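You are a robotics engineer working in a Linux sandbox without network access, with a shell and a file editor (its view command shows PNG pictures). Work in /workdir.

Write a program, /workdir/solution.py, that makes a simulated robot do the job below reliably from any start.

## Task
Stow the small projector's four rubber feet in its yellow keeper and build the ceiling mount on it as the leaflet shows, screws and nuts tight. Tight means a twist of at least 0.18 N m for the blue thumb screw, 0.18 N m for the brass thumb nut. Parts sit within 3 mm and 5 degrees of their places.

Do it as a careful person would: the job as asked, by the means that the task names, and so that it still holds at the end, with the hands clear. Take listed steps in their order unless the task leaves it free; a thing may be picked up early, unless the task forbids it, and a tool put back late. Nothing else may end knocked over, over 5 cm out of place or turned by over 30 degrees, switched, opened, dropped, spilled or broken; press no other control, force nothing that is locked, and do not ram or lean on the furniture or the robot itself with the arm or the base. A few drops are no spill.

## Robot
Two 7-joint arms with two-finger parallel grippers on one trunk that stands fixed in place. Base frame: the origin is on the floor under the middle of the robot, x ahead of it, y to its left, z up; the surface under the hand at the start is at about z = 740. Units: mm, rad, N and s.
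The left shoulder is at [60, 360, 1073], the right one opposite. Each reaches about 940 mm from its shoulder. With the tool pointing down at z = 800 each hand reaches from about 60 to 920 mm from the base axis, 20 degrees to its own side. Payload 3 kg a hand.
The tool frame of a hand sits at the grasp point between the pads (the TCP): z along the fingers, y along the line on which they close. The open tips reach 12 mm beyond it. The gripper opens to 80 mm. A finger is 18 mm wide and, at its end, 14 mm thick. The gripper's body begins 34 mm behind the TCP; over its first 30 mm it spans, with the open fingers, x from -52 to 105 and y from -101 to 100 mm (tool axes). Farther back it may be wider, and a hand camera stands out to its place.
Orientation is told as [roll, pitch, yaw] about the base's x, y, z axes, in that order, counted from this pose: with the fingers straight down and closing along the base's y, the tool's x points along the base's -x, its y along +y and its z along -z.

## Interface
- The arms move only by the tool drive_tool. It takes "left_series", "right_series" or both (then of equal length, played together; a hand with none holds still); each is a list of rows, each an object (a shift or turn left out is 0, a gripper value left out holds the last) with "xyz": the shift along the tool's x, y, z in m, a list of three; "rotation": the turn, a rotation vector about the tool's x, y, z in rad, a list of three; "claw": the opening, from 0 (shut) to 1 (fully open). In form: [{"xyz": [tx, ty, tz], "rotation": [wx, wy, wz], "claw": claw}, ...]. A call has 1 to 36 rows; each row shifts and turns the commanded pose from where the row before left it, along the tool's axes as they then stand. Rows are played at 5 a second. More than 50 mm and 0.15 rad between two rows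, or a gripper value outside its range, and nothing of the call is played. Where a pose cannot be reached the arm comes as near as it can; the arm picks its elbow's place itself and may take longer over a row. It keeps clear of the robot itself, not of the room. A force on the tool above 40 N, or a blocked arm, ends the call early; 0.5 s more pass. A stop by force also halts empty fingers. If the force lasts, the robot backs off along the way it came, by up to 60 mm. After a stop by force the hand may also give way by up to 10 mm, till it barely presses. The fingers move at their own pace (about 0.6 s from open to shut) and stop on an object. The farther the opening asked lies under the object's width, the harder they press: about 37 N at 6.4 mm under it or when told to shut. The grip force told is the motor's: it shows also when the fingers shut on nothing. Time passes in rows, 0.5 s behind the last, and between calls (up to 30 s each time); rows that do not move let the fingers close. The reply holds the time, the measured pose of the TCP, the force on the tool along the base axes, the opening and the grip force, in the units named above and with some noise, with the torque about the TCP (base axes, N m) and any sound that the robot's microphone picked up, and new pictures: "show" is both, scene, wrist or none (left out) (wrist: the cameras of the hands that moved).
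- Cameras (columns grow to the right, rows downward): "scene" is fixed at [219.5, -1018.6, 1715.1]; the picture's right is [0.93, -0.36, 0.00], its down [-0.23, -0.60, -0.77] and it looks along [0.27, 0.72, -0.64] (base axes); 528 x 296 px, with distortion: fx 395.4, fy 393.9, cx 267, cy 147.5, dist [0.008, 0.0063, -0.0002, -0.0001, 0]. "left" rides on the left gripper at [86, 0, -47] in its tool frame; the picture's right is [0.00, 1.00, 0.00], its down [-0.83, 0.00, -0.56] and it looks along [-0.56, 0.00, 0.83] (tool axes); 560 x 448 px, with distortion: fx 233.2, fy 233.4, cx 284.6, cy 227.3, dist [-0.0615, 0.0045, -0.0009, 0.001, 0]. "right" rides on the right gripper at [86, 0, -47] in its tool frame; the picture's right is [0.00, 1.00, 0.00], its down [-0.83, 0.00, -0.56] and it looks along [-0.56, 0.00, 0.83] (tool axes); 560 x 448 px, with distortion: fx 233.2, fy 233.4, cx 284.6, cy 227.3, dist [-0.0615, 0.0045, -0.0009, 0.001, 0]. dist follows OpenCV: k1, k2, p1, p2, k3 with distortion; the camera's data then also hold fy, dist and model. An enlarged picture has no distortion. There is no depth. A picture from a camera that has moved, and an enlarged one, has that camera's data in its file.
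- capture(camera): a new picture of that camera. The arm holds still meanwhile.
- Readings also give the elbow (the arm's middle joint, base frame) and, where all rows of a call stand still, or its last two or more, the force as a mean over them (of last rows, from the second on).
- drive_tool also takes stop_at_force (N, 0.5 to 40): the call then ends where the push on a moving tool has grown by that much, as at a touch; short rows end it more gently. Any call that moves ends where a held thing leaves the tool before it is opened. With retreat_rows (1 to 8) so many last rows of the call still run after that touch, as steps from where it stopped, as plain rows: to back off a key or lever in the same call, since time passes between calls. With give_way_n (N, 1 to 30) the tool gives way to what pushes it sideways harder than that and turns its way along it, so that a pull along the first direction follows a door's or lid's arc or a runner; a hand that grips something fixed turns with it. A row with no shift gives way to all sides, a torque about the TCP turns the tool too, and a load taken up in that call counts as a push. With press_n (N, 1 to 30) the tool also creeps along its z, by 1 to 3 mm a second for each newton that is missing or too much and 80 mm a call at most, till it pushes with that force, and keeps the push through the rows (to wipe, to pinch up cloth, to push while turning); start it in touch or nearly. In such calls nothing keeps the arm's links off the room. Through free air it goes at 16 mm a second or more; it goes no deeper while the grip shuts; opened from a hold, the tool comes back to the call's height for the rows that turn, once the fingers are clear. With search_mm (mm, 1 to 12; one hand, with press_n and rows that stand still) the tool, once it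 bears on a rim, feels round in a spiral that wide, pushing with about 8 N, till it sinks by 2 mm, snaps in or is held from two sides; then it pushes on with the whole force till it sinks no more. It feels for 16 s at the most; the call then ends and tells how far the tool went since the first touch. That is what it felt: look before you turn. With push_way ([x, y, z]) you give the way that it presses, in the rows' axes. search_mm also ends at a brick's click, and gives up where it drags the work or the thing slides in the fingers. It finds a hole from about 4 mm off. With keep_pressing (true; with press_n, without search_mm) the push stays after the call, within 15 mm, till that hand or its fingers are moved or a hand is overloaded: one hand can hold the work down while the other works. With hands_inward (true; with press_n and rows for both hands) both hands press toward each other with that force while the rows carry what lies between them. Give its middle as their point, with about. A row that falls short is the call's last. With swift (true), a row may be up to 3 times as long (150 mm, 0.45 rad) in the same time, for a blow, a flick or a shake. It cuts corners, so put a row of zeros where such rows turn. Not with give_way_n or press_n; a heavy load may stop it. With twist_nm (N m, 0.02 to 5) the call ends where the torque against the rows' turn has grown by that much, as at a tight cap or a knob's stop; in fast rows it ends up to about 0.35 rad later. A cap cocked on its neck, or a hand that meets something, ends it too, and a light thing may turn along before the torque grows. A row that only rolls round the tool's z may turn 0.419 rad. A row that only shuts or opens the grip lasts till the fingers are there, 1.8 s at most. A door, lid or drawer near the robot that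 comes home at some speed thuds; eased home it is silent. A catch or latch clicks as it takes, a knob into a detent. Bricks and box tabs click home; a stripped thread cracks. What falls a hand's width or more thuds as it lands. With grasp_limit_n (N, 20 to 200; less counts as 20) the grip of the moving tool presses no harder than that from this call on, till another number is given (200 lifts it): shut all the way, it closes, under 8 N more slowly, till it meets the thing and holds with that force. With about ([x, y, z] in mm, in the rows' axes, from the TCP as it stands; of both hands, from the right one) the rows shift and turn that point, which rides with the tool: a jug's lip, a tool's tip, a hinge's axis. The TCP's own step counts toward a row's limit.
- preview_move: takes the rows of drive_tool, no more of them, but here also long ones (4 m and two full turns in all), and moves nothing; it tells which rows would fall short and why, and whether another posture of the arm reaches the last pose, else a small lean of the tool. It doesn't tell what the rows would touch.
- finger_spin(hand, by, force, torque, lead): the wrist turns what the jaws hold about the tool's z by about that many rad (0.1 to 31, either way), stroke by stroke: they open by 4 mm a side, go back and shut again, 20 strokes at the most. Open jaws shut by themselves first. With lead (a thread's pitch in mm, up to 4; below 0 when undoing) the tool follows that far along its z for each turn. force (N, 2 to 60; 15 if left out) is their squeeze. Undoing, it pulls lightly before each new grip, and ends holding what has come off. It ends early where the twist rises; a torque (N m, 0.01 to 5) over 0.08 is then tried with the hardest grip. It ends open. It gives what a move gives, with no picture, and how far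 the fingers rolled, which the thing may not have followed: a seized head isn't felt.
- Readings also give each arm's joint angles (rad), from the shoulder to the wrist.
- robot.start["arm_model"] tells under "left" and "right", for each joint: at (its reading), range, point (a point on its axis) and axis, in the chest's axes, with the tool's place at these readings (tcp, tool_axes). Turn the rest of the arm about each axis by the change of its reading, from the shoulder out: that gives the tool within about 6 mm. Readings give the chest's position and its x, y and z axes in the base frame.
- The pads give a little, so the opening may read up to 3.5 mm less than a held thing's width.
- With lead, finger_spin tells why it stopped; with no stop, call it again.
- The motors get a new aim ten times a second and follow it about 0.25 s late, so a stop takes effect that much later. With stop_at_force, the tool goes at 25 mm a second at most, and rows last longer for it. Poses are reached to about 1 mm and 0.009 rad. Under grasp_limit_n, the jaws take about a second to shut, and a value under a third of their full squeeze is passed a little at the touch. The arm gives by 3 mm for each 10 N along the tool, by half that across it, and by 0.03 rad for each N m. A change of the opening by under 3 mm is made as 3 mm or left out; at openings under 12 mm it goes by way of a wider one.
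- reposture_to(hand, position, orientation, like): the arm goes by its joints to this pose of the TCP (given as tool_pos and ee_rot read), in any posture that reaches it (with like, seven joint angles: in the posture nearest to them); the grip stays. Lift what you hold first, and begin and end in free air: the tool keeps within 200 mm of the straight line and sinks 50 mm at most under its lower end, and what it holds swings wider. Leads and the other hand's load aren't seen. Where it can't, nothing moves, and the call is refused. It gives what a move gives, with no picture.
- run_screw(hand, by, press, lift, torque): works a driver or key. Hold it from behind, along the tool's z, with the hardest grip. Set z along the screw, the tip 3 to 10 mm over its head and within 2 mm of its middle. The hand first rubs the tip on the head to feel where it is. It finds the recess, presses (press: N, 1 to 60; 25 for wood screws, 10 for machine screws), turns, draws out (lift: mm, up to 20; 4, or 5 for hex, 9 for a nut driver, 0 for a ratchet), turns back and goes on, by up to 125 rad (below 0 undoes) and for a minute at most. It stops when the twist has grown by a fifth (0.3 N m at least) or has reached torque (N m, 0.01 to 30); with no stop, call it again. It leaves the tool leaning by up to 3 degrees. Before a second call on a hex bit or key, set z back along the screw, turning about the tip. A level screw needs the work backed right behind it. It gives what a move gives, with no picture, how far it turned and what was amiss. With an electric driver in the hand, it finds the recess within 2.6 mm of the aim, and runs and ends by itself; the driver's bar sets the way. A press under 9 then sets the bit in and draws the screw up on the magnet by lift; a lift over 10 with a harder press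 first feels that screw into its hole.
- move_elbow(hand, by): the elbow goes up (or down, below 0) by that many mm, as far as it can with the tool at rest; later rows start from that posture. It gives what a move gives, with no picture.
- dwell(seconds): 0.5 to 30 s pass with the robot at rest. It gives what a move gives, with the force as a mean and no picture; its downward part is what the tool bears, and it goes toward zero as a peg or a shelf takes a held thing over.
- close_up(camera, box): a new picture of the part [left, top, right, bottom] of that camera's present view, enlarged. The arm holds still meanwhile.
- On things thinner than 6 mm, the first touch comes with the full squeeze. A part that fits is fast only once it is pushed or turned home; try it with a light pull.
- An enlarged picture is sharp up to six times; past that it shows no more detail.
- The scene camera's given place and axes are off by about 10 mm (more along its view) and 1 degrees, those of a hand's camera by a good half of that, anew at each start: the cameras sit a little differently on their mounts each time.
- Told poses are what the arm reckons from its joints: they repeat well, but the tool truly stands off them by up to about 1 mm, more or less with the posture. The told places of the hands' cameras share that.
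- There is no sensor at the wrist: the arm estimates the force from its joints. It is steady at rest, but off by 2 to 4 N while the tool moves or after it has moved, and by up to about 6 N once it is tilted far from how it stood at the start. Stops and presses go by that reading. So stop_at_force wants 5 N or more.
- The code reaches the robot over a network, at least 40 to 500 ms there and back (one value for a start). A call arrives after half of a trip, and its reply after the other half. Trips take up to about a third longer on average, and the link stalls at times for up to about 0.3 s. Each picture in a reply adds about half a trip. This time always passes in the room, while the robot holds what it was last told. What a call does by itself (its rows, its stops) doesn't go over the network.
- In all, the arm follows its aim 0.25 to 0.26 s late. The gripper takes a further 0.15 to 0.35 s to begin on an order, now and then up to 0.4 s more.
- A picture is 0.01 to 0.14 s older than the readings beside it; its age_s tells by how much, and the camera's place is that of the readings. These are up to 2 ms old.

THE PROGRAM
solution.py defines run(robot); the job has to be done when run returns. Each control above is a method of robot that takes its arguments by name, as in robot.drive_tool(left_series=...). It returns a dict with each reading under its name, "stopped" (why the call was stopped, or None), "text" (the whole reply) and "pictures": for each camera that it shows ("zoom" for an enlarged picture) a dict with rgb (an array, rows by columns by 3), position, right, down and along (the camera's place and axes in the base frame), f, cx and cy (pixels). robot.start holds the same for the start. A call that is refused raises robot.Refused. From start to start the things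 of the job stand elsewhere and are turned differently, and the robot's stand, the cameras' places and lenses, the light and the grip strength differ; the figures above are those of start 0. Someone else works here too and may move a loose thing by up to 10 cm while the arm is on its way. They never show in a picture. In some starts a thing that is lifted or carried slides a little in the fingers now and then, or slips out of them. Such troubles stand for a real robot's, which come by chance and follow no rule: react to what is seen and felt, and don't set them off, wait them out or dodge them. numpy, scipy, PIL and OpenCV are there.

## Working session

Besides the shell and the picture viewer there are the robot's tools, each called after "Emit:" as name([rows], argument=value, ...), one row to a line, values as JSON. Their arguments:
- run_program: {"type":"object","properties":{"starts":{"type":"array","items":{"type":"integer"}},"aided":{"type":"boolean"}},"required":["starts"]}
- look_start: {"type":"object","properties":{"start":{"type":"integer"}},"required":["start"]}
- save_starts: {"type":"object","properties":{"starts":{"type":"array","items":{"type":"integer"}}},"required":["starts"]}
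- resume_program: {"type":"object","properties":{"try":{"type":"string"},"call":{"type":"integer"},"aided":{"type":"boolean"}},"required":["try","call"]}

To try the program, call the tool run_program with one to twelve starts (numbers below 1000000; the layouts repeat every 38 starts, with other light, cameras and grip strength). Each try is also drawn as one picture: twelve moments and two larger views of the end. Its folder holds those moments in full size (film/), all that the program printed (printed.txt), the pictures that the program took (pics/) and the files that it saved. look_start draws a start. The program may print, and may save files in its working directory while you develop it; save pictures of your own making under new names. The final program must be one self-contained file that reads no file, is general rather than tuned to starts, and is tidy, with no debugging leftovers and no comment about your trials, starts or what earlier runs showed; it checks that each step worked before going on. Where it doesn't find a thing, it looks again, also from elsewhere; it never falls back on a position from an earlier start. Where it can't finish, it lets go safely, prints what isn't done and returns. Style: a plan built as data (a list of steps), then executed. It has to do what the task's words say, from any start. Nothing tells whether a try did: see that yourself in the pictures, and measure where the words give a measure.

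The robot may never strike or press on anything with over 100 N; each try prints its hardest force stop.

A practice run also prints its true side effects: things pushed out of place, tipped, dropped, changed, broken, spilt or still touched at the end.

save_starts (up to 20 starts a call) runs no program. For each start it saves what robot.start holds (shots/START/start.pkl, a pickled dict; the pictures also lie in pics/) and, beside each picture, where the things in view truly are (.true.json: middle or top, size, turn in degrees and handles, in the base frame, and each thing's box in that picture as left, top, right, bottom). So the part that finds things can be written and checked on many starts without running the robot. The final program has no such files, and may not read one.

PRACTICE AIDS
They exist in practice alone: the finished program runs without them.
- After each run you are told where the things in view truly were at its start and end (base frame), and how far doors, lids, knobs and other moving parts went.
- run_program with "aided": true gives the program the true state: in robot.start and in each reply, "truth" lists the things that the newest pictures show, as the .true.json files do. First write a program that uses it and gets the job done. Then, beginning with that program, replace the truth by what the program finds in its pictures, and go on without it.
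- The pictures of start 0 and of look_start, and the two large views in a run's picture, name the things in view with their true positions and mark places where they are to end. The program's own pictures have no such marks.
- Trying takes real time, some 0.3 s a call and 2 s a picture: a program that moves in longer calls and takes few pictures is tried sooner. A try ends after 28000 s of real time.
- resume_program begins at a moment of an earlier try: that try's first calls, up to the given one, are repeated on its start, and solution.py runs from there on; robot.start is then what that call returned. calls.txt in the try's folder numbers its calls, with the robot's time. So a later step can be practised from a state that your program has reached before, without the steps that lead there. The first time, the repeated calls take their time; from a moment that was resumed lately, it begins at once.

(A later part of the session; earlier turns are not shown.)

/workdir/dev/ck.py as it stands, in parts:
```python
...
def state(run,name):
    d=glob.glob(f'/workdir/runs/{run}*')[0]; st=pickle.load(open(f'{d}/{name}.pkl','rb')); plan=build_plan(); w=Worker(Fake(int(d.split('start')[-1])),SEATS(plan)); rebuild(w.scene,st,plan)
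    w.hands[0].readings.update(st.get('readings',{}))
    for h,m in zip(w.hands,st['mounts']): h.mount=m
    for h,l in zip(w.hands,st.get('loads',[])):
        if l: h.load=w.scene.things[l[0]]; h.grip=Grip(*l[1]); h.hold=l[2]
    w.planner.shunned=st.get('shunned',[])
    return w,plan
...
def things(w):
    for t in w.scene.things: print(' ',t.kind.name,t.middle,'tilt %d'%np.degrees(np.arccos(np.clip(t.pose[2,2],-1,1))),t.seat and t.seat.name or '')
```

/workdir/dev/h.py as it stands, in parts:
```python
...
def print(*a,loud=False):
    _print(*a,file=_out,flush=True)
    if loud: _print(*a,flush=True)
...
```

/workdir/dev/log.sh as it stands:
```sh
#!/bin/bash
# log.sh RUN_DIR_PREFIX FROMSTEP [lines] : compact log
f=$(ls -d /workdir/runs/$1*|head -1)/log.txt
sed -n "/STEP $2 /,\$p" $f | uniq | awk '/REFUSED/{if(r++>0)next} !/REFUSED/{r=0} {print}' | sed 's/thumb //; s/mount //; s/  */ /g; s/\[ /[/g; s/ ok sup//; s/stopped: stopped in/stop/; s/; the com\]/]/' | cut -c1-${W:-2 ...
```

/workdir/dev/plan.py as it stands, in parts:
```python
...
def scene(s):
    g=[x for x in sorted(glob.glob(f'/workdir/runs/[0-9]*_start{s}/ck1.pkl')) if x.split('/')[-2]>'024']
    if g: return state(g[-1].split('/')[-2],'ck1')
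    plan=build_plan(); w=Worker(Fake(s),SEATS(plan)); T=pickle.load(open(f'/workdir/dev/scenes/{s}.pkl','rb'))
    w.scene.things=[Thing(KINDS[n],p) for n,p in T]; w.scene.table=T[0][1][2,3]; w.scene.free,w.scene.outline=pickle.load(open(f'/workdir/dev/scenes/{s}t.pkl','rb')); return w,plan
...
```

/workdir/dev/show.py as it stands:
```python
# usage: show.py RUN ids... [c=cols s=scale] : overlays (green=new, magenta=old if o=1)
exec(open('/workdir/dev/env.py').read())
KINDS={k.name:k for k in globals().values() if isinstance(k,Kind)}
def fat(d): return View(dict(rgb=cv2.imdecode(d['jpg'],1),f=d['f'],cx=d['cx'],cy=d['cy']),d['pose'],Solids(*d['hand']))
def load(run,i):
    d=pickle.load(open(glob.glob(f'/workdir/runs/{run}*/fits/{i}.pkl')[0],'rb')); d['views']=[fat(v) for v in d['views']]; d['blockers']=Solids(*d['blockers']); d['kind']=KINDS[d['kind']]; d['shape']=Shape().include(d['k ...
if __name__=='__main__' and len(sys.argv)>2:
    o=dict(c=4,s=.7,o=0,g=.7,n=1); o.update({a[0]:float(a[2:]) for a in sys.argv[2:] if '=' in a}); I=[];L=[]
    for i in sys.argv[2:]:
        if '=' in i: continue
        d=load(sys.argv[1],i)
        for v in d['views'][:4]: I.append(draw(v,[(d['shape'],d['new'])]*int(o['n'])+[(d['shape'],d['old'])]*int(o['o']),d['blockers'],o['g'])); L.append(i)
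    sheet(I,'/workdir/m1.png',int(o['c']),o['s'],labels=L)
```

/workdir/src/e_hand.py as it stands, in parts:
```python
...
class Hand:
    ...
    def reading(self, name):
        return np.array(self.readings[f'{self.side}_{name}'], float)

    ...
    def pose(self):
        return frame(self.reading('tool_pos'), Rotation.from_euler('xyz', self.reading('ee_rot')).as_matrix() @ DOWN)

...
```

```bash
cd /workdir; cat src/h_planner.py
```

```text
# ----------------------------------------------------------------------------------------------- planner

HOVER, LIFT = 70.0, 30.0
EASY_REACH = 765.0  # how far from its shoulder, seen from above, a hand still works well upright
OUTPOSTS = [(x, y, 0) for x, y in SOCKETS] + [(0, -165, 0)]  # where on the projector it has to: the sockets, and before the pin
TRAIL = 92.0  # the radius at which the projector's friction on the table acts
DIRECT, STAGED, AWKWARD = range(3)  # routes in one go, by way of stops, and beginning with a spare grip
Transfer = namedtuple('Transfer', 'thing hand grip source site final')
Pull = namedtuple('Pull', 'hand grip poses')


def cheapest_route(costs, to_site):
    """The total cost and the legs (from, to, choice) of the best route, given the cost of each choice at each node.

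    Node 0 is the start. The route ends at node 1 if that is a site, else at any other node.
    """
    to_go = np.full(len(costs), np.inf)
    to_go[1:2 if to_site else None] = 0.0
    for _ in range(3 * to_site):
        to_go[2:] = (costs[2:] + (costs + to_go[:, None]).min(0)).min(1) + 3.0
    total, node, legs = (costs[0] + costs + to_go[:, None]).min(), 0, []
    while np.isfinite(total) and to_go[node] > 0:
        legs.append((node, *np.unravel_index((costs[node] + costs + to_go[:, None]).argmin(), costs.shape)))
        node = legs[-1][1]
    return total, legs


class Planner:
    """Finds grips, stops on the way and paths that are within reach and clear of the scene."""

    def __init__(self, scene, hands):
        self.scene, self.hands = scene, hands
        self.shunned = []  # tool poses with which something went wrong

    @contextmanager
    def trying(self, tool):
        try:
            yield
        except Setback:
            self.shunned.append(tool)
            raise

    # grips and routes

    def chances(self, grips, poses, solids, roll=0.7):
        """The cost (hands x poses x grips) of having the jaws round a thing at each of some poses."""
        tools = (poses[:, None] @ np.array([grip.tool for grip in grips])).reshape(-1, 4, 4)
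        lean, rolled = np.arccos(np.clip(-tools[:, 2, 2], -1, 1)), np.abs(tools[:, 2, 1])
        cost = np.tile([grip.cost for grip in grips], len(poses)) + 0.6 * lean ** 2 + 4 * rolled ** 2
        for tool in self.shunned:
            cost += 1.5 * np.exp(-(((tools - tool)[:, :3] / [0.9, 0.9, 0.9, 40]) ** 2).sum((1, 2)))
        opened, shut = np.array([[finger_balls(grip.opening), finger_balls(grip.width)] for grip in grips]).swapaxes(0, 1)
        live = np.flatnonzero((lean < 1.62) & (rolled < roll))
        for spheres, least, easy in ((PALM[::9], 4, 4), (PALM, 4, 16), (opened, 0.7, 3), (shut, 0.7, 2)):
            room = solids.room(carried(tools[live], spheres if spheres.ndim == 2 else spheres[live % len(spheres)]), easy)
            cost[live] += 1.5 * ((easy - room) / easy) ** 2
            live = live[room >= least]
        costs = np.full((2, len(tools)), np.inf)
        for k, hand in enumerate(self.hands if len(live) else []):
            joints, strain = hand.arm.postures(tools[live])
            reached = np.isfinite(strain)
            room = solids.room(hand.arm.balls(joints[reached]), 10)
            costs[k, live[reached]] = np.where(room >= 10, cost[live[reached]] + strain[reached], np.inf)
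        return costs.reshape(2, len(poses), -1)

    def can_grip(self, thing, solids):
        kind = thing.kind
        return any(np.isfinite(self.chances(grips, thing.pose @ kind.turns, solids)).any() for grips in (kind.grips, kind.spares))

    def stops(self, thing, solids, on_projector):
        """Poses where a thing can be set down, to be gripped anew or to be out of the way."""
        scene, kind = self.scene, thing.kind
        free = scene.free[(scene.free[:, 2] > 0.8 * kind.radius) & scene.over_table(scene.free, 100)]
        upside_down = kind.round and bool(thing.pose[2, 2] < -0.6)
        topples = [kind.resting(turn(Y, rad(115)))] * (upside_down and kind is SCREW)  # it falls onto its side from there
        spots = np.c_[free[:, :2], np.full(len(free), scene.table + 15)]
        room = Solids(solids.poses[1:], solids.sizes[1:]).distance(spots)
        merit = np.minimum(room, 110 + kind.radius) - 0.08 * np.hypot(spots[:, 0] - 520, spots[:, 1])
        places = []
        while len(places) < 7 and merit.max(initial=-np.inf) > -np.inf:
            best = spots[merit.argmax()]
            merit[np.linalg.norm(spots - best, axis=1) < 90] = -np.inf
            places += [(shift(best[0], best[1], scene.table), kind.rests + topples)]
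        if on_projector and kind in (NUT, SPACER, FOOT, POST, DISC):
            tops = [(0, 0, PLATEAU)] + [(x, y, DECK) for x, y in ((-45, 86), (0, 86), (45, 86), (-110, 0), (110, 0)) if kind.round]
            places += [(scene.projector.pose @ shift(*top), kind.rests[:1 + 2 * upside_down]) for top in tops]
        found = []
        for place, rests in places:
            for rest in rests:
                count = 1 if kind.round and abs(rest[2, 2]) > 0.99 else 6 if kind is DISC else 12
                found += [place @ turn(Z, k * np.pi / 6) @ rest for k in range(count)]
        found = np.reshape(found, (-1, 4, 4))
        return found[solids.room(carried(shift(z=7) @ found, kind.balls), 6) >= 6]

    def choose(self, things, seat, keep_off=Solids()):
        """The best way to begin bringing one of the things to a seat (or just elsewhere, without one)."""
        site, found = seat and self.scene.site(seat), []
        for effort, enough in [(DIRECT, 0), (STAGED, 6), (AWKWARD, 12)][not seat:]:
            for thing in things:
                if min([cost for cost, _ in found], default=np.inf) > enough:
                    found += self.route(thing, site, effort, keep_off)
        if not found:
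            raise Blocked(f'no way is found to move the {things[0].kind.name}')
        return min(found, key=lambda way: way[0])[1]

    def route(self, thing, site, effort, keep_off):
        """The cost and the first leg of the best route from a thing's pose to the site."""
        kind, solids = thing.kind, self.scene.solids(thing)
        holder = next((hand for hand in self.hands if hand.load is thing), None)
        poses, extra = [pose @ kind.turns for pose in [thing.pose] + ([site.pose] if site else [])], []
        if holder:
            extra = [holder.grip._replace(tool=inverse(holder.hold))]
        elif effort == AWKWARD:
            cost = self.chances(kind.spares, poses[0], solids).min((0, 1))
            extra = [kind.spares[k] for k in np.argsort(cost)[:min(30, np.isfinite(cost).sum())]]
        grips = kind.grips + extra
        costs = [self.chances(grips, each, solids) for each in poses]
        if holder:
            costs[0][:] = np.inf
            costs[0][self.hands.index(holder), 0, -1] = 0
        if site:
            costs[1][..., [grip.spare for grip in grips]] = np.inf
        if not all(np.isfinite(each).any() for each in costs):
            return []
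        stops = [] if effort == DIRECT else self.stops(thing, solids + keep_off, bool(site))
        if len(stops):
            stops = stops[:, None] @ kind.turns[::2 if kind.round else 1]
            poses += list(stops)
            costs += np.split(self.chances(grips, stops.reshape(-1, 4, 4), solids, 0.4 if kind.round else 0.7), len(stops), 1)
        covered = solids.room(carried(frame(np.outer([0.3, 0.6, 1], LIFT * Z)) @ thing.pose, kind.balls), 0).min() < -1
        best = np.array([each.min(1).ravel() for each in costs])
        for _ in range(120):
            total, legs = cheapest_route(best, bool(site))
            transfers = []
            for first, last, choice in legs:
                k, g = divmod(choice, len(grips))
                turns = [costs[node][k, :, g].argmin() for node in (first, last)]
                source, target, final = poses[first][turns[0]], poses[last][turns[1]], bool(site) and last == 1
                end = site._replace(pose=target) if final else Site(target, -Z, 35.0 if holder and holder.askew else 2.0, [])
                transfers.append(Transfer(thing, self.hands[k], grips[g], source, end, final))
                flaw = self.flaw(transfers[-1], held=bool(holder) and first == 0)
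                if flaw is not None:
                    node = (first, last)[flaw]
                    costs[node][k, turns[flaw], g] = np.inf
                    best[node, choice] = costs[node][k, :, g].min()
                    break
            else:
                return [(total + 6 * covered, transfers[0])] if legs else []
        return []

    def flaw(self, transfer, held):
        """Which end of a transfer (0 or 1) the hand cannot come up to, if any."""
        end = 0
        with suppress(Blocked):
            if not held:
                self.hover(transfer.hand, transfer.source @ transfer.grip.tool, transfer.thing, transfer.grip.opening)
            end = 1
            self.hover(transfer.hand, transfer.site.pose @ transfer.grip.tool, transfer.thing, transfer.grip.opening)
            self.outlook(transfer, inverse(transfer.grip.tool), quick=True)
            return None
        return end

    def in_place(self, thing, grips, poses, roll=0):
        """The best hand, grip and pose for working on a seated thing; the hand can roll on by so many poses each way."""
        costs = self.chances(grips, poses, self.scene.solids(thing))
        costs = np.max([np.roll(costs, k, 1) for k in range(-roll, roll + 1)], 0)
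        costs += np.array([np.linalg.norm(hand.pose[:3, 3] - thing.middle) / 600 for hand in self.hands])[:, None, None]
        if not np.isfinite(costs.min()):
            raise Blocked(f'the {thing.kind.name} cannot be reached from above')
        k, variant, g = np.unravel_index(costs.argmin(), costs.shape)
        return self.hands[k], grips[g], poses[variant]

    def along_axis(self, thing):
        poses = frame(self.scene.site(thing.seat).pose[:3, 3]) @ SPINS
        return self.in_place(thing, [grip for grip in thing.kind.grips if grip.square], poses, 3 * bool(thing.seat.pitch))

    def across_leg(self, screw):
        arm = self.scene.anchor(screw.seat.clamps)
        pose = self.scene.site(arm.seat).pose
        return self.in_place(arm, LEG_GRIPS[np.sign(apply(inverse(pose), screw.middle)[1])], pose[None])

    # making room

    def make_room(self, things, need, deep=True):
        """A transfer or a pull that leads towards need(thing) no longer being blocked for one of the things."""
        scene = self.scene

        def possible(thing, without, pose=None):
            with scene.supposing([other for other in without if other is not thing], pose), suppress(Blocked):
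                return bool(need(thing))
            return False

        movable = scene.loose()
        for thing in things:
            near = [other for other in scene.loose() if other is not thing
                    and (thing.gap_to(other) < 170 or other in scene.riders())]
            if near and possible(thing, near):
                for other in sorted(near, key=thing.gap_to, reverse=True):
                    if len(near) > 1 and possible(thing, [each for each in near if each is not other]):
                        near.remove(other)
                with suppress(Blocked):
                    return self.set_aside(near, Solids(), deep)
                movable = [other for other in movable if other not in near]
        if not deep or any(possible(thing, movable) for thing in things):
            raise Blocked(f'the {things[0].kind.name} is hemmed in')
        return self.drag(lambda pose: any(possible(thing, movable, pose) for thing in things))

    def set_aside(self, things, keep_off, deep=True, far=False):
        """A move towards having one of the things elsewhere: deep allows clearing others away, far even a pull."""
        try:
            return self.choose(things, None, keep_off)
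        except Blocked:
            if not deep:
                raise
        return self.make_room(things, lambda thing: self.choose([thing], None, keep_off), deep=far)

    def stretch(self, pose):
        """How far the hands have to reach for the work on the projector if it has this pose."""
        shoulders = np.array([hand.arm.shoulder for hand in self.hands])
        return np.linalg.norm((apply(pose, OUTPOSTS)[:, None] - shoulders)[..., :2], axis=-1).min(1).max()

    def pulls(self):
        """Straight pulls on a socket: each with its cost, the socket, the projector's poses and the loose things in its way."""
        scene, start = self.scene, self.scene.projector.pose
        others = [thing for thing in scene.things if thing is not scene.projector and thing not in scene.riders()]
        for k, socket in enumerate(np.c_[SOCKETS, np.zeros(4)]):
            for angle in rad(np.arange(-100, 101, 20)):
                step, poses = 10 * rotation(Z, angle) @ unit(start[:3, :3] @ socket), [start]
                for _ in range(18):
                    lever, pivot = poses[-1][:3, :3] @ socket, apply(poses[-1], socket)
                    spin = np.cross(lever, step)[2] / (TRAIL ** 2 + lever @ lever)
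                    poses.append(frame(pivot + step) @ turn(Z, spin) @ frame(-pivot) @ poses[-1])
                flanks = carried(np.array(poses), FLANKS)
                gaps = np.array([thing.solids.room(flanks, 10) for thing in others])
                hit = np.maximum.accumulate(gaps < gaps[:, :1] - 1.5, axis=1)
                for n in range(2, len(poses), 2):
                    swept = [thing for thing, flag in zip(others, hit[:, n]) if flag]
                    if not all(thing.kind.grips for thing in swept) or not scene.over_table(flanks[n], 10).all():
                        break
                    strain = max(self.stretch(poses[n]) - EASY_REACH, 0) / 12
                    yield n / 10 + len(swept) + 3 * apart(start, poses[n])[1] + strain, k, poses[:n + 1], swept

    def drag(self, good):
        """The next move towards having the projector at a pose that is good, if need be by a zigzag of pulls."""
        start = self.scene.projector.pose
        with suppress(Blocked):
            return self.drag_once(good)
        if any(good(shift(-back) @ start) for back in (70, 140)):
            for gain in (50, 30, 12):
                with suppress(Blocked):
                    return self.drag_once(lambda pose: pose[0, 3] < start[0, 3] - gain)
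        raise Blocked('no way is found to make room')

    def drag_once(self, good):
        """A pull that leaves the projector at a pose that is good, or a move that clears the way for it."""
        scene, stuck = self.scene, []
        for _, socket, poses, swept in sorted(self.pulls(), key=lambda pull: pull[0]):
            if any(set(things) <= set(swept) for things in stuck) or not good(poses[-1]):
                continue
            costs = 0
            for pose in poses[0], poses[-1]:
                with scene.supposing(swept, pose):
                    costs = costs + self.chances(SOCKET_GRIPS[socket], pose[None], scene.solids())[:, 0]
            for k, g in zip(*np.unravel_index(np.argsort(costs, axis=None)[:8], costs.shape)):
                hand, grip = self.hands[k], SOCKET_GRIPS[socket][g]
                if not np.isfinite(costs[k, g]) or self.follow(
                        hand, hand.arm.posture(poses[0] @ grip.tool), [pose @ grip.tool for pose in poses]) is None:
                    continue
                if not swept:
                    return Pull(hand, grip, poses)
                with suppress(Blocked):
                    return self.set_aside(swept, sum((PROJECTOR.shape.solids.moved(pose) for pose in poses[::-4]), Solids()))
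                stuck.append(swept)
                break
        raise Blocked('no single pull will do')

    # paths

    def room(self, hand, joints, solids, gap, load=None, most=30.0):
        """The narrowest gap to the scene for each posture of an arm, with a load (kind and hold) if it has one."""
        tools = hand.arm.tool(joints)
        spheres = [carried(tools, np.vstack([PALM, finger_balls(gap)])), hand.arm.balls(joints)]
        if load:
            spheres.append(carried(tools @ load[1], load[0].balls))
        return solids.room(np.hstack(spheres), most)

    def require_room(self, hand, tool, thing):
        """Make sure that the hand, as it is, can go on to a tool pose and touches nothing there but the thing."""
        joints = self.follow(hand, hand.joints, [tool])
        if joints is None or self.room(hand, joints, self.scene.solids(thing), hand.gap)[0] < -0.8:
            raise Blocked(f'there is no room for the hand at the {thing.kind.name}')

    def lift(self, thing):
        """The straight move that gets a thing clear of what it lies on or sticks in."""
        ways = LIFT * np.array([Z, 2 * Z] + [2 * thing.pose[:3, 2]] * (thing.kind is PIN and thing in self.scene.riders()))
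        return ways[self.scene.solids(thing).room(carried(frame(ways) @ thing.pose, thing.kind.balls), 5).argmax()]

    def follow(self, hand, joints, poses):
        """Postures near the given one for some poses, or None where one is out of reach."""
        found, cost = hand.arm.postures(np.array(poses), joints, 2.0)
        return found if np.isfinite(cost).all() and np.abs(found - joints).max() < 1.3 else None

    def paths(self, hand, goal):
        """Lists of postures, the simplest first, that lead the hand to the goal posture with room to spare."""
        solids = self.scene.solids(hand.load) + self.scene.unknown
        load = hand.load and (hand.load.kind, hand.hold)
        start = hand.joints
        ends = self.room(hand, np.array([start, goal]), solids, hand.gap, load)

        def raised(joints, height):
            pose = hand.arm.tool(joints)
            rise = self.scene.table + height - pose[2, 3]
            if rise < 25:
                return []
            inward = unit((hand.arm.shoulder - pose[:3, 3]) * [1, 1, 0])
            found, cost = hand.arm.postures(frame(rise * Z + inward * [[0], [0.3 * rise], [rise]]) @ pose, joints, 1.0)
            return list(found[np.isfinite(cost)][:1])

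        def freed(joints, room):
            pose = hand.arm.tool(joints)
            lines = unit(np.array([-pose[:3, 2], Z, Z + X, Z - X, Z + Y, Z - Y]))[:, None] * np.arange(10, 61, 10)[:, None]
            found, cost = hand.arm.postures(frame(lines.reshape(-1, 3)) @ pose, joints, 2.0)
            gain = np.where(np.isfinite(cost), self.room(hand, found, solids, hand.gap, load) - room, -np.inf).reshape(6, 6).sum(1)
            return [found[6 * gain.argmax() + 5]] if room < 20 and gain.max() > 0 else []

        def detours(first, last):
            yield []
            for height in (170, 250, 340):
                up, down = raised(first, height), raised(last, height)
                yield from (down, up, up + down)
            middle = np.r_[hand.home[:6], (first[6] + last[6]) / 2]
            for between_them in (raised((first + last) / 2, 400), [middle], [np.r_[middle[:6], first[6]], middle]):
                yield up + between_them + down

        def ways():
            yield from ([start] + way + [goal] for way in detours(start, goal))
            out, back = [start] + freed(start, ends[0]), freed(goal, ends[1]) + [goal]
            if len(out + back) > 2:
                yield from (out + way + back for way in detours(out[-1], back[0]))

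        narrow = []
        for way in ways():
            way = self.subdivided(hand, way)
            joints = np.vstack([np.linspace(a, b, 2 + int(np.abs(b - a).max() / 0.04)) for a, b in zip(way, way[1:])])
            places = hand.arm.tool(joints)[:, :3, 3]
            wanted = np.minimum(25, np.minimum(ends[0] - 1 + 0.25 * np.linalg.norm(places - places[0], axis=1),
                                               ends[1] - 1 + 0.25 * np.linalg.norm(places - places[-1], axis=1)))
            room = self.room(hand, joints, solids, hand.gap, load)
            if (room >= wanted).all():
                yield way[1:]
            elif (room >= np.minimum(wanted, 5)).all():
                narrow.append(way[1:])
        yield from narrow

    def subdivided(self, hand, way):
        """The same path with more postures where the tool would stray far from a straight line."""
        if len(way) > 2:
            return self.subdivided(hand, way[:2]) + self.subdivided(hand, way[1:])[1:]
        places = hand.arm.tool(np.linspace(*way, 9))[:, :3, 3]
        stray = np.linalg.norm(places - np.linspace(places[0], places[-1], 9), axis=1).max()
        if stray < 150 and places[:, 2].min() > places[[0, -1], 2].min() - 35 and np.abs(way[1] - way[0]).max() < 2.6:
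            return way
        return self.subdivided(hand, [way[0], (way[0] + way[1]) / 2, way[1]])

    def hover(self, hand, tool, thing=None, opening=0.0):
        """The posture from which the hand goes straight on to a tool pose; with a thing, that line has to be clear."""
        way = self.follow(hand, hand.arm.posture(tool), [tool @ shift(z=-back) for back in np.linspace(HOVER, 10, 5)])
        if way is None or thing and self.room(hand, way, self.scene.solids(thing), opening).min() < 0.5:
            raise Blocked('no clear way down')
        return way[0]

    def outlook(self, transfer, hold, quick=False):
        """A posture near the transfer's site from which the camera sees its marks and the hand goes straight on."""
        thing, hand, site, gap = transfer.thing, transfer.hand, transfer.site, transfer.grip.width
        solids = self.scene.solids(thing)
        first = frame(-(site.depth + 8) * site.way) @ site.pose @ inverse(hold)
        offsets = [(up, back, side) for up in (15, 40, 70) for back in (0, 50, 100) for side in (0, 50, 100)]
        poses = np.array([shift(z=up) @ first @ shift(x=-side, z=-back) for up, back, side in offsets])
        found, cost = hand.arm.postures(poses, hand.arm.posture(site.pose @ inverse(hold)), 1.0)
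        cost = cost + np.linalg.norm(poses[:, :3, 3] - first[:3, 3], axis=1) / 40
        for mark in [] if quick else site.marks:
            ring = np.c_[circle(*mark[:2], 8)[::9], np.full(8, mark[2])]
            for k in np.flatnonzero(np.isfinite(cost)):
                camera = poses[k] @ hand.mount
                hiding = hand_solids(gap).moved(poses[k]) + thing.kind.shape.solids.moved(poses[k] @ hold)
                local = apply(inverse(camera), ring)
                seen = (hiding + solids.near(camera[:3, 3], 250)).hits(camera[:3, 3], ring) > 0.9
                cost[k] += 15 * (1 - (seen & (np.abs(local[:, :2]) < local[:, 2:] * [0.95, 0.75]).all(1)).mean())
        for k in np.argsort(cost)[:np.isfinite(cost).sum()]:
            way = self.follow(hand, found[k], [between(poses[k], first, share) for share in (0, 0.25, 0.5, 0.75, 1)])
            if way is not None and (self.room(hand, way, solids, gap, (thing.kind, hold)) > [8, 4, 3, 2, 0]).all():
                return found[k]
        raise Blocked('no clear way in')

    def viewpoints(self, hand, point, distances, count, avoid):
        """Postures, as unlike as can be, from which the hand's camera faces a point."""
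        options = [(yaw, pitch, back) for yaw in range(-180, 180, 30) for pitch in (10, 35, 55) for back in distances]
        facing = frame(axes=DOWN @ hand.mount[:3, :3])
        level = np.arccos(hand.mount[2, 2])
        cameras = np.array([frame(point) @ turn(Z, rad(yaw)) @ turn(Y, level - rad(pitch)) @ facing @ shift(z=-back)
                            for yaw, pitch, back in options])
        joints, cost = hand.arm.postures(cameras @ inverse(hand.mount))
        solids = self.scene.solids(hand.load)
        usable = (cost < 2.5) & (self.room(hand, joints, solids + self.scene.unknown + avoid, 80) > 12)
        hidden = [solids.hits(camera[:3, 3], point[None] + 10 * Z)[0] < 0.9 for camera in cameras]
        traits = np.c_[cameras[:, :3, :3].reshape(-1, 9), np.array(options)[:, 2] / 110]
        merit, cost, chosen = np.where(usable, 9 - cost, -np.inf), np.where(usable, 0.2 * cost + hidden, 0), []
        while len(chosen) < min(count, usable.sum()):
            chosen.append((merit - cost).argmax())
            merit = np.minimum(merit, np.linalg.norm(traits - traits[chosen[-1]], axis=1))
            merit[chosen[-1]] = -np.inf
        return [joints[k] for k in sorted(chosen, key=lambda k: joints[k, 6])]
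```

```bash
cd /workdir; ls runs/042_start27 | head -30; sed -n '498,530p' runs/042_start27/calls.txt | cut -c1-260; cat dev/ck.py | head -40
```

```text
calls.txt
ck1.pkl
ck10.pkl
ck2.pkl
ck3.pkl
ck4.pkl
ck5.pkl
ck6.pkl
ck7.pkl
ck8.pkl
ck9.pkl
film
film.png
finds
fits
log.txt
pics
printed.txt
sb1.pkl
sb2.pkl
sb3.pkl
sb4.pkl
sb5.pkl
sb6.pkl
solution.py
498 633.5 s reposture_to
499 634.8 s dwell
500 634.9 s close_up
501 637.1 s reposture_to
502 638.3 s dwell
503 638.5 s close_up
504 646.2 s reposture_to
505 650.5 s reposture_to
506 651.9 s drive_tool
507 652.1 s close_up
508 654.6 s drive_tool
509 655.7 s drive_tool
510 657.0 s reposture_to
511 658.2 s dwell
512 658.4 s close_up
513 660.9 s reposture_to
514 662.1 s dwell
515 662.4 s close_up
516 664.8 s reposture_to
517 666.0 s dwell
518 666.2 s close_up
519 670.4 s reposture_to
520 671.6 s dwell
521 671.9 s close_up
522 678.1 s reposture_to
523 682.0 s reposture_to
524 683.3 s reposture_to
525 684.7 s drive_tool
526 684.9 s close_up
527 687.5 s drive_tool
528 689.4 s drive_tool
529 691.4 s reposture_to
530 692.7 s dwell
SEATS=lambda plan:[s.seat for s in plan if s.action=='place']
# offline worker from a run's checkpoint: w,plan=state('016_start0','ck6')
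exec(open('/workdir/dev/show.py').read().split("if __name__")[0])
class Fake:
    class Refused(Exception): pass
    def __init__(s,n): s.start=pickle.load(open(f'/workdir/shots/{n%38}/start.pkl','rb'))
def rebuild(sc,st,plan):
    sc.table,sc.free,sc.outline=st['table'],st['free'],st['outline']; sc.things=[]; sc.clutter=Solids(*st.get("clutter",()))
    if sc.free.shape[1]==2: sc.free=np.c_[sc.free,np.full(len(sc.free),45)]
    for n,p,s,f in st['things']:
        t=Thing(KINDS[n],p); t.seat=next((x.seat for x in plan if x.seat and x.seat.name==s),None); t.fast=bool(f&1); t.aligned=f>1; sc.things.append(t)
def state(run,name):
    d=glob.glob(f'/workdir/runs/{run}*')[0]; st=pickle.load(open(f'{d}/{name}.pkl','rb')); plan=build_plan(); w=Worker(Fake(int(d.split('start')[-1])),SEATS(plan)); rebuild(w.scene,st,plan)
    w.hands[0].readings.update(st.get('readings',{}))
    for h,m in zip(w.hands,st['mounts']): h.mount=m
    for h,l in zip(w.hands,st.get('loads',[])):
        if l: h.load=w.scene.things[l[0]]; h.grip=Grip(*l[1]); h.hold=l[2]
    w.planner.shunned=st.get('shunned',[])
    return w,plan
def finds(run,i):
    d=glob.glob(f'/workdir/runs/{run}*')[0]; f=pickle.load(open(f'{d}/finds/{i}.pkl','rb')); V=[]
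    for x in pickle.load(open(f'{d}/finds/v{f["views"]}.pkl','rb')): v=fat(x); v.wood=x['wood']; V.append(v)
    sc=Scene(740); rebuild(sc,f['scene'],build_plan()); return KINDS[f['kind']],f['count'],V,sc,f['region'],f['found']
def things(w):
    for t in w.scene.things: print(' ',t.kind.name,t.middle,'tilt %d'%np.degrees(np.arccos(np.clip(t.pose[2,2],-1,1))),t.seat and t.seat.name or '')
```

```bash
cd /workdir; cat > dev/t.py <<'E'
exec(open('/workdir/dev/ck.py').read())
for n in (1,2,3):
    w,plan=state('042_start27','sb%d'%n)
    if n==1: things(w); print(w.scene.clutter.poses[:,:3,3], w.scene.clutter.sizes)
    h=w.hands[0]; print(h.pose.round(2),h.joints,h.reading('ft_force'),h.reading('elbow'))
    print(w.planner.shunned[-1].round(2))
E
python dev/t.py; ls runs/042_start27/film; ls runs/042_start27/pics | tail -3; cat dev/plan.py | head -30
```

```text
  projector [632.49  67.88 785.91] tilt 0 
  rubber foot [618.6   -4.3  829.23] tilt 0 rubber foot 2 in the keeper
  rubber foot [690.48  -0.18 829.23] tilt 0 rubber foot 4 in the keeper
  rubber foot [654.54  -2.24 829.23] tilt 0 rubber foot 3 in the keeper
  rubber foot [582.66  -6.37 829.23] tilt 0 rubber foot 1 in the keeper
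  mount disc [ 819.18 -199.2   763.05] tilt 0 
  mount arm [544.18 288.33 764.01] tilt 0 
  mount arm [666.12 427.74 751.84] tilt 19 
  screw tray [ 638.56 -182.29  755.41] tilt 0 
  arm tray [555.01 322.82 752.73] tilt 0 
  post stand [825.08 325.54 747.41] tilt 0 
  locking pin [ 603.3  -234.64  763.21] tilt 89 
  thumb screw [ 677.16 -315.06  751.62] tilt 90 
  thumb screw [ 584.71 -319.84  751.72] tilt 90 
  thumb screw [ 623.81 -113.39  759.03] tilt 89 
  thumb screw [859.83  94.54 751.52] tilt 90 
  thumb nut [ 430.88 -137.82  747.49] tilt 0 
  thumb nut [437.2  -14.03 747.15] tilt 0 
  spacer [515.87 -80.66 749.43] tilt 0 
  spacer [ 440.22 -285.11  749.08] tilt 0 
  spacer [482.21  45.38 748.6 ] tilt 0 
  leaflet [994.66  79.93 870.65] tilt 0 
  spacer [ 636.57 -205.84  757.25] tilt 0 
[[ 206.25  613.75  755.53]
 [ 625.    598.75  755.53]
 [ 756.25  583.75  755.53]
 [ 837.5   573.75  755.53]
 [ 831.25  616.25  755.53]
 [ 865.   -590.    755.53]] [[ 6.25  8.75 17.5   0.  ]
 [65.   23.75 17.5   0.  ]
 [26.25 38.75 17.5   0.  ]
 [17.5  21.25 17.5   0.  ]
 [11.25  6.25 17.5   0.  ]
 [25.   10.   17.5   0.  ]]
[[  0.82  -0.5    0.28 841.9 ]
 [ -0.47  -0.87  -0.17 106.2 ]
 [  0.33   0.01  -0.94 826.  ]
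 [  0.     0.     0.     1.  ]] [ 0.02  1.11  0.43  1.15 -0.44  0.64 -3.19] [ 0.   0.1 -0.6] [ 376.1  319.1 1146.2]
[[  0.79  -0.55   0.27 860.46]
 [ -0.52  -0.84  -0.19  93.33]
 [  0.33   0.01  -0.94 758.59]
 [  0.     0.     0.     1.  ]]
[[  0.84  -0.49   0.22 841.2 ]
 [ -0.47  -0.87  -0.15 106.6 ]
 [  0.27   0.02  -0.96 826.9 ]
 [  0.     0.     0.     1.  ]] [ 0.12  1.11  0.3   1.07 -0.25  0.74 -3.27] [ 1.4  1.2 -2.6] [ 372.9  298.1 1143. ]
[[  0.83  -0.51   0.23 858.8 ]
 [ -0.49  -0.86  -0.14  95.77]
 [  0.27   0.01  -0.96 758.63]
 [  0.     0.     0.     1.  ]]
[[  0.81  -0.5    0.29 838.3 ]
 [ -0.48  -0.86  -0.16 105.1 ]
 [  0.33  -0.01  -0.94 825.3 ]
 [  0.     0.     0.     1.  ]] [ 0.06  1.08  0.36  1.18 -0.39  0.61 -3.19] [ 0.2  2.  -0.6] [ 372.9  311.  1153.1]
[[  0.81  -0.51   0.29 858.74]
 [ -0.47  -0.86  -0.18  95.69]
 [  0.34   0.01  -0.94 758.47]
 [  0.     0.     0.     1.  ]]
00_0s.png
01_37s.png
02_58s.png
03_93s.png
04_120s.png
05_204s.png
06_263s.png
07_378s.png
08_465s.png
09_638s.png
10_757s.png
11_849s.png
663_zoom.png
667_zoom.json
667_zoom.png
# offline planner test with perfect execution
exec(open('/workdir/dev/ck.py').read())
def scene(s):
    g=[x for x in sorted(glob.glob(f'/workdir/runs/[0-9]*_start{s}/ck1.pkl')) if x.split('/')[-2]>'024']
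    if g: return state(g[-1].split('/')[-2],'ck1')
    plan=build_plan(); w=Worker(Fake(s),SEATS(plan)); T=pickle.load(open(f'/workdir/dev/scenes/{s}.pkl','rb'))
    w.scene.things=[Thing(KINDS[n],p) for n,p in T]; w.scene.table=T[0][1][2,3]; w.scene.free,w.scene.outline=pickle.load(open(f'/workdir/dev/scenes/{s}t.pkl','rb')); return w,plan
def topmap(w,size=.45,extra=()):
    im=np.full((int(800*size),int(1240*size),3),255,np.uint8); px=lambda p:np.round(np.c_[(620-p[:,1])*size,(1050-p[:,0])*size]).astype(np.int32)
    cv2.polylines(im,[px(w.scene.outline)],True,(150,150,150))
    col=dict(white=(0,160,0),dark=(0,0,0),blue=(255,0,0),yellow=(0,170,220),red=(0,0,255),grey=(130,130,130))
    for t in w.scene.things:
        for h in t.solids.hulls(): cv2.polylines(im,[cv2.convexHull(px(h))],True,col[t.kind.colour])
    for h in list(extra)+list(w.scene.clutter.hulls()): cv2.polylines(im,[cv2.convexHull(px(h))],True,(255,0,255))
    for y in(360,-360): cv2.circle(im,tuple(px(np.array([[60,y]]))[0].tolist()),int(795*size),(200,200,255))
    return im
def grid(ims,cols,out='/workdir/m1.png'):
    while len(ims)%cols: ims.append(ims[0]*0+255)
    cv2.imwrite(out,np.vstack([np.hstack(ims[i:i+cols]) for i in range(0,len(ims),cols)]))
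def stuck(s):
    w,plan=scene(s); rebuild(w.scene,pickle.load(open(f'/workdir/dev/stuck{s}.pkl','rb')),plan); return w,plan
def label(im,t): cv2.putText(im,str(t),(5,18),0,.6,(0,0,0),2); return im
```

View /workdir/runs/042_start27/film.png

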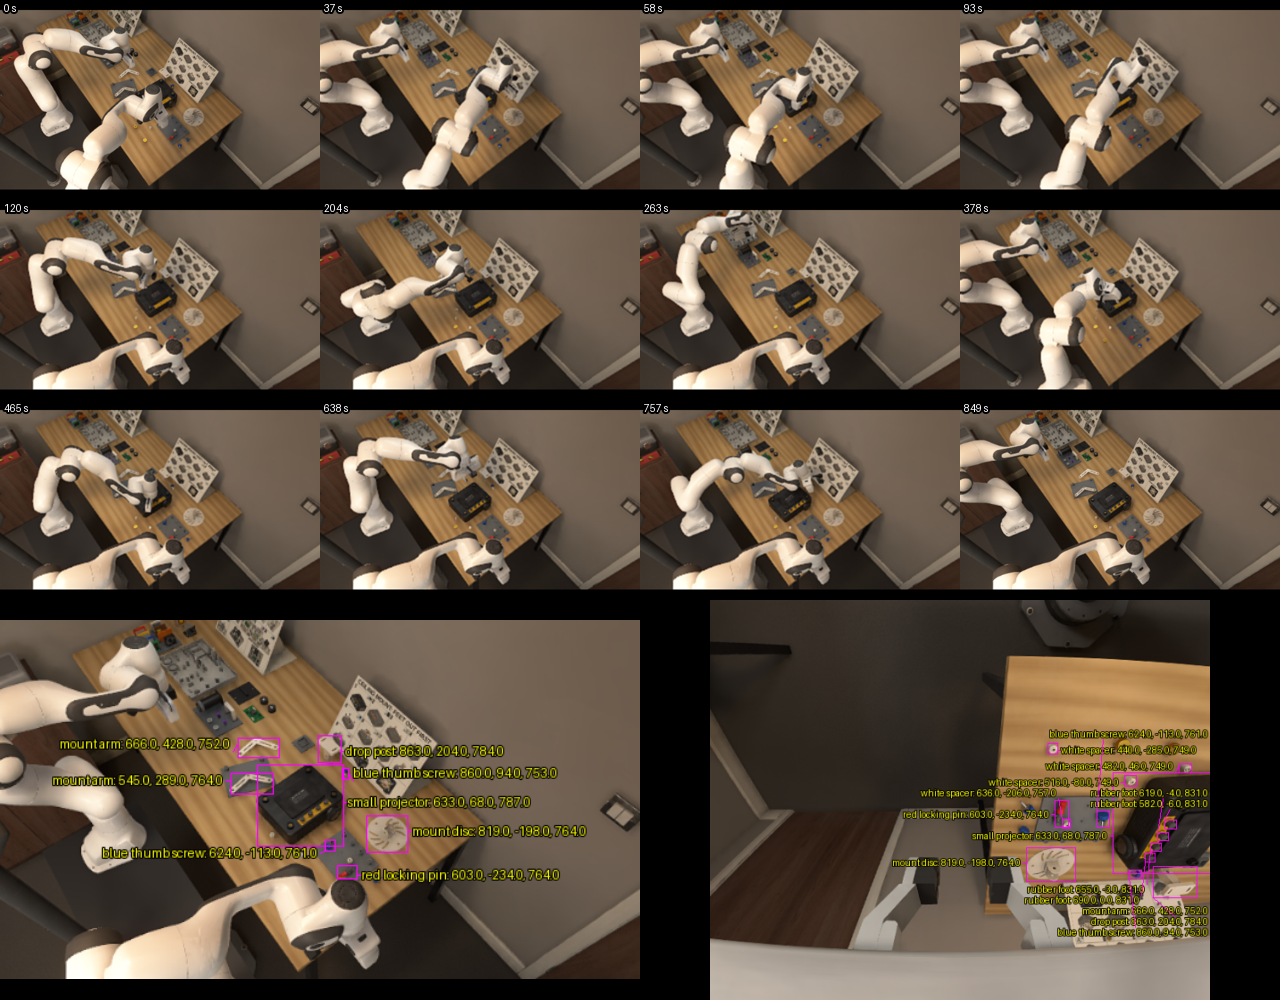

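```bash
cd /workdir; W=220 bash dev/log.sh 042_start27 0 45; echo; W=220 bash dev/log.sh 041_start27 0 30 | grep -i post; echo; grep -n -i 'post\|STOP:' runs/042_start33/log.txt | cut -c1-220 | head -20
```

```text
STEP 0 find_things 
 calibrated 7 7 [-0.16 3.91 -12.69 -0.31 0.16 0.24] [686.58 79.51 739.35] -1.19
 calibrated 7 7 [-0.77 -0.21 -1.51 0.11 0.25 0.38] [686.7 79.67 739.21] -1.52
 find#1 leaflet x1 60v 25s 0.49(998,81,871 0°) 0.46(932,93,872 0°)
 find#2 disc x1 60v 2s 0.78(819,-197,763 0°)
 find#3 arm x2 60v 3s 0.81(544,288,764 0°) 0.81(666,427,751 19°)
 find#4 drop post x1 60v 40s 0.21(964,91,819 13°) 0.20(986,72,785 12°)
 find#5 screw tray x1 60v 7s 0.78(638,-182,755 0°) 0.40(556,327,755 0°)
 find#6 arm tray x1 60v 2s 0.74(555,322,752 0°)
 find#7 post stand x1 60v 1s 0.75(825,326,747 0°)
 find#8 locking pin x1 60v 1s 0.74(603,-234,763 89°)
 find#9 screw x4 60v 4s 0.77(677,-315,751 90°) 0.77(584,-319,751 90°) 0.75(623,-113,759 89°) 0.68(858,95,750 90°)
 find#10 nut x2 60v 2s 0.86(430,-137,747 0°) 0.85(437,-14,747 0°)
 find#11 spacer x4 60v 11s 0.81(515,-80,749 0°) 0.78(525,99,748 0°) 0.75(482,45,748 0°) 0.60(920,-44,754 49°) 0.33(669,602,753 94°)
 fit#1 look_about rubber foot 0.91 n 149 d [0.58 -0.55 -0.1 ] rot 0.5
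 fit#2 look_about rubber foot 0.88 n 144 d [0.06 -0.47 -0.25] rot 0.3
 fit#3 look_about disc 0.78 n 806 d [-0.16 -1.65 -0.27] rot 0.5
 fit#4 look_about post stand 0.83 n 371 d [-0.17 -0.78 0.02] rot 0.5
 fit#5 look_about screw 0.61 n 544 d [0.95 -1.79 0.18] rot 4.2
 find#12 leaflet x1 2v 3s 0.68(994,79,870 0°) 0.26(849,123,870 0°)
 find#13 drop post x1 60v 14s 0.24(862,200,787 10°) 0.21(1000,428,852 65°)
 fit#6 look_about rubber foot UNCLEAR sup 0.00 n 0 d [0. 0. 0.] rot 0.0
 fit#7 look_about post stand UNCLEAR sup 0.00 n 0 d [0. 0. 0.] rot 0.0
 fit#8 look_about screw UNCLEAR sup 0.00 n 0 d [0. 0. 0.] rot 0.0
 find#14 drop post x1 4v 10s 0.23(772,573,846 89°) 0.21(661,616,795 4°)
 find#15 spacer x1 4v 2s 0.21(670,604,784 179°) 0.17(670,604,754 121°)
 find#16 spacer x1 60v 3s 0.81(636,-205,757 0°)
== checkpoint step 1 call 312 t 373.5 cpu 139
STEP 1 draw_near 
 transfer spacer right [525. 100. 749.] -> [440. -285. 739.] STOP lean [45, 45] w 16.7 cpu 140
 fit#9 sight spacer 0.92 n 164 d [-0.69 0.63 0.16] rot 1.0
 gap 15.0 grip 27.1
 fit#10 measure_hold spacer 0.91 n 139 d [0.16 -0.13 0.12] rot 1.0
 fit#11 measure_hold spacer 0.87 n 139 d [-0.15 -0.06 0.13] rot 1.4
 lowered touch [0.12 0.03 0.58] [1.1 0. 0.5]
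 fit#12 sight spacer 0.88 n 164 d [0.11 -0.12 0.1 ] rot 0.6
 PULL left [686.64 79.59 739.28] -> [654.74 103.72 739.28] 0 deg cpu 141
 fit#13 measure_projector projector 0.75 n 292 d [0.44 -0.19 -0.37] rot 0.0
 gap 25.5 grip 27.4
 fit#14 locate_projector projector 0.68 n 1406 d [1.54 0.66 0. ] rot 0.7
 projector moved by 3.6
== checkpoint step 2 call 358 t 448.5 cpu 143
STEP 2 place rubber foot 1 in the keeper
 sits False out 6.90 aside 218.12 angle 0.5
 transfer rubber foot left [557. 177. 836.] -> [602. 22. 821.] final lean [0, 0] w 16.4 cpu 143

 find#4 drop post x1 60v 16s 0.24(908,605,861 79°) 0.22(1004,560,855 87°)
 find#7 post stand x1 60v 2s 0.75(824,326,747 0°)
 find#12 drop post x1 4v 4s 0.06(995,671,847 91°) 0.04(994,542,851 82°)
 find#13 drop post x1 4v 7s 0.17(661,646,794 88°) 0.15(673,629,746 72°)
 find#14 drop post x1 60v 6s 0.88(861,200,783 0°)

7:  find#4 drop post x1 60v 12s 0.31(917,600,811 70°) 0.30(889,557,844 44°)
10:  find#7 post stand x1 60v 1s 0.73(774,223,748 0°)
15:  find#12 drop post x1 4v 4s 0.06(982,515,855 95°) 0.03(1004,542,821 79°)
16:  find#13 drop post x1 4v 2s 0.17(928,649,864 77°)
17:  fit#1 look_about post stand ok sup 0.71 n 867 d [-0.05 -0.54 -0.44] rot 0.4
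18:  find#14 drop post x1 4v 2s 0.76(832,278,768 68°)
101:   [290 drive_tool STOP: stopped in row 15 (left hand): the force on the tool passed its limit at 47 N (the readings are from after the stop); the commanded pose is now the measured one] [-0.5 -0.4  3. ]
```

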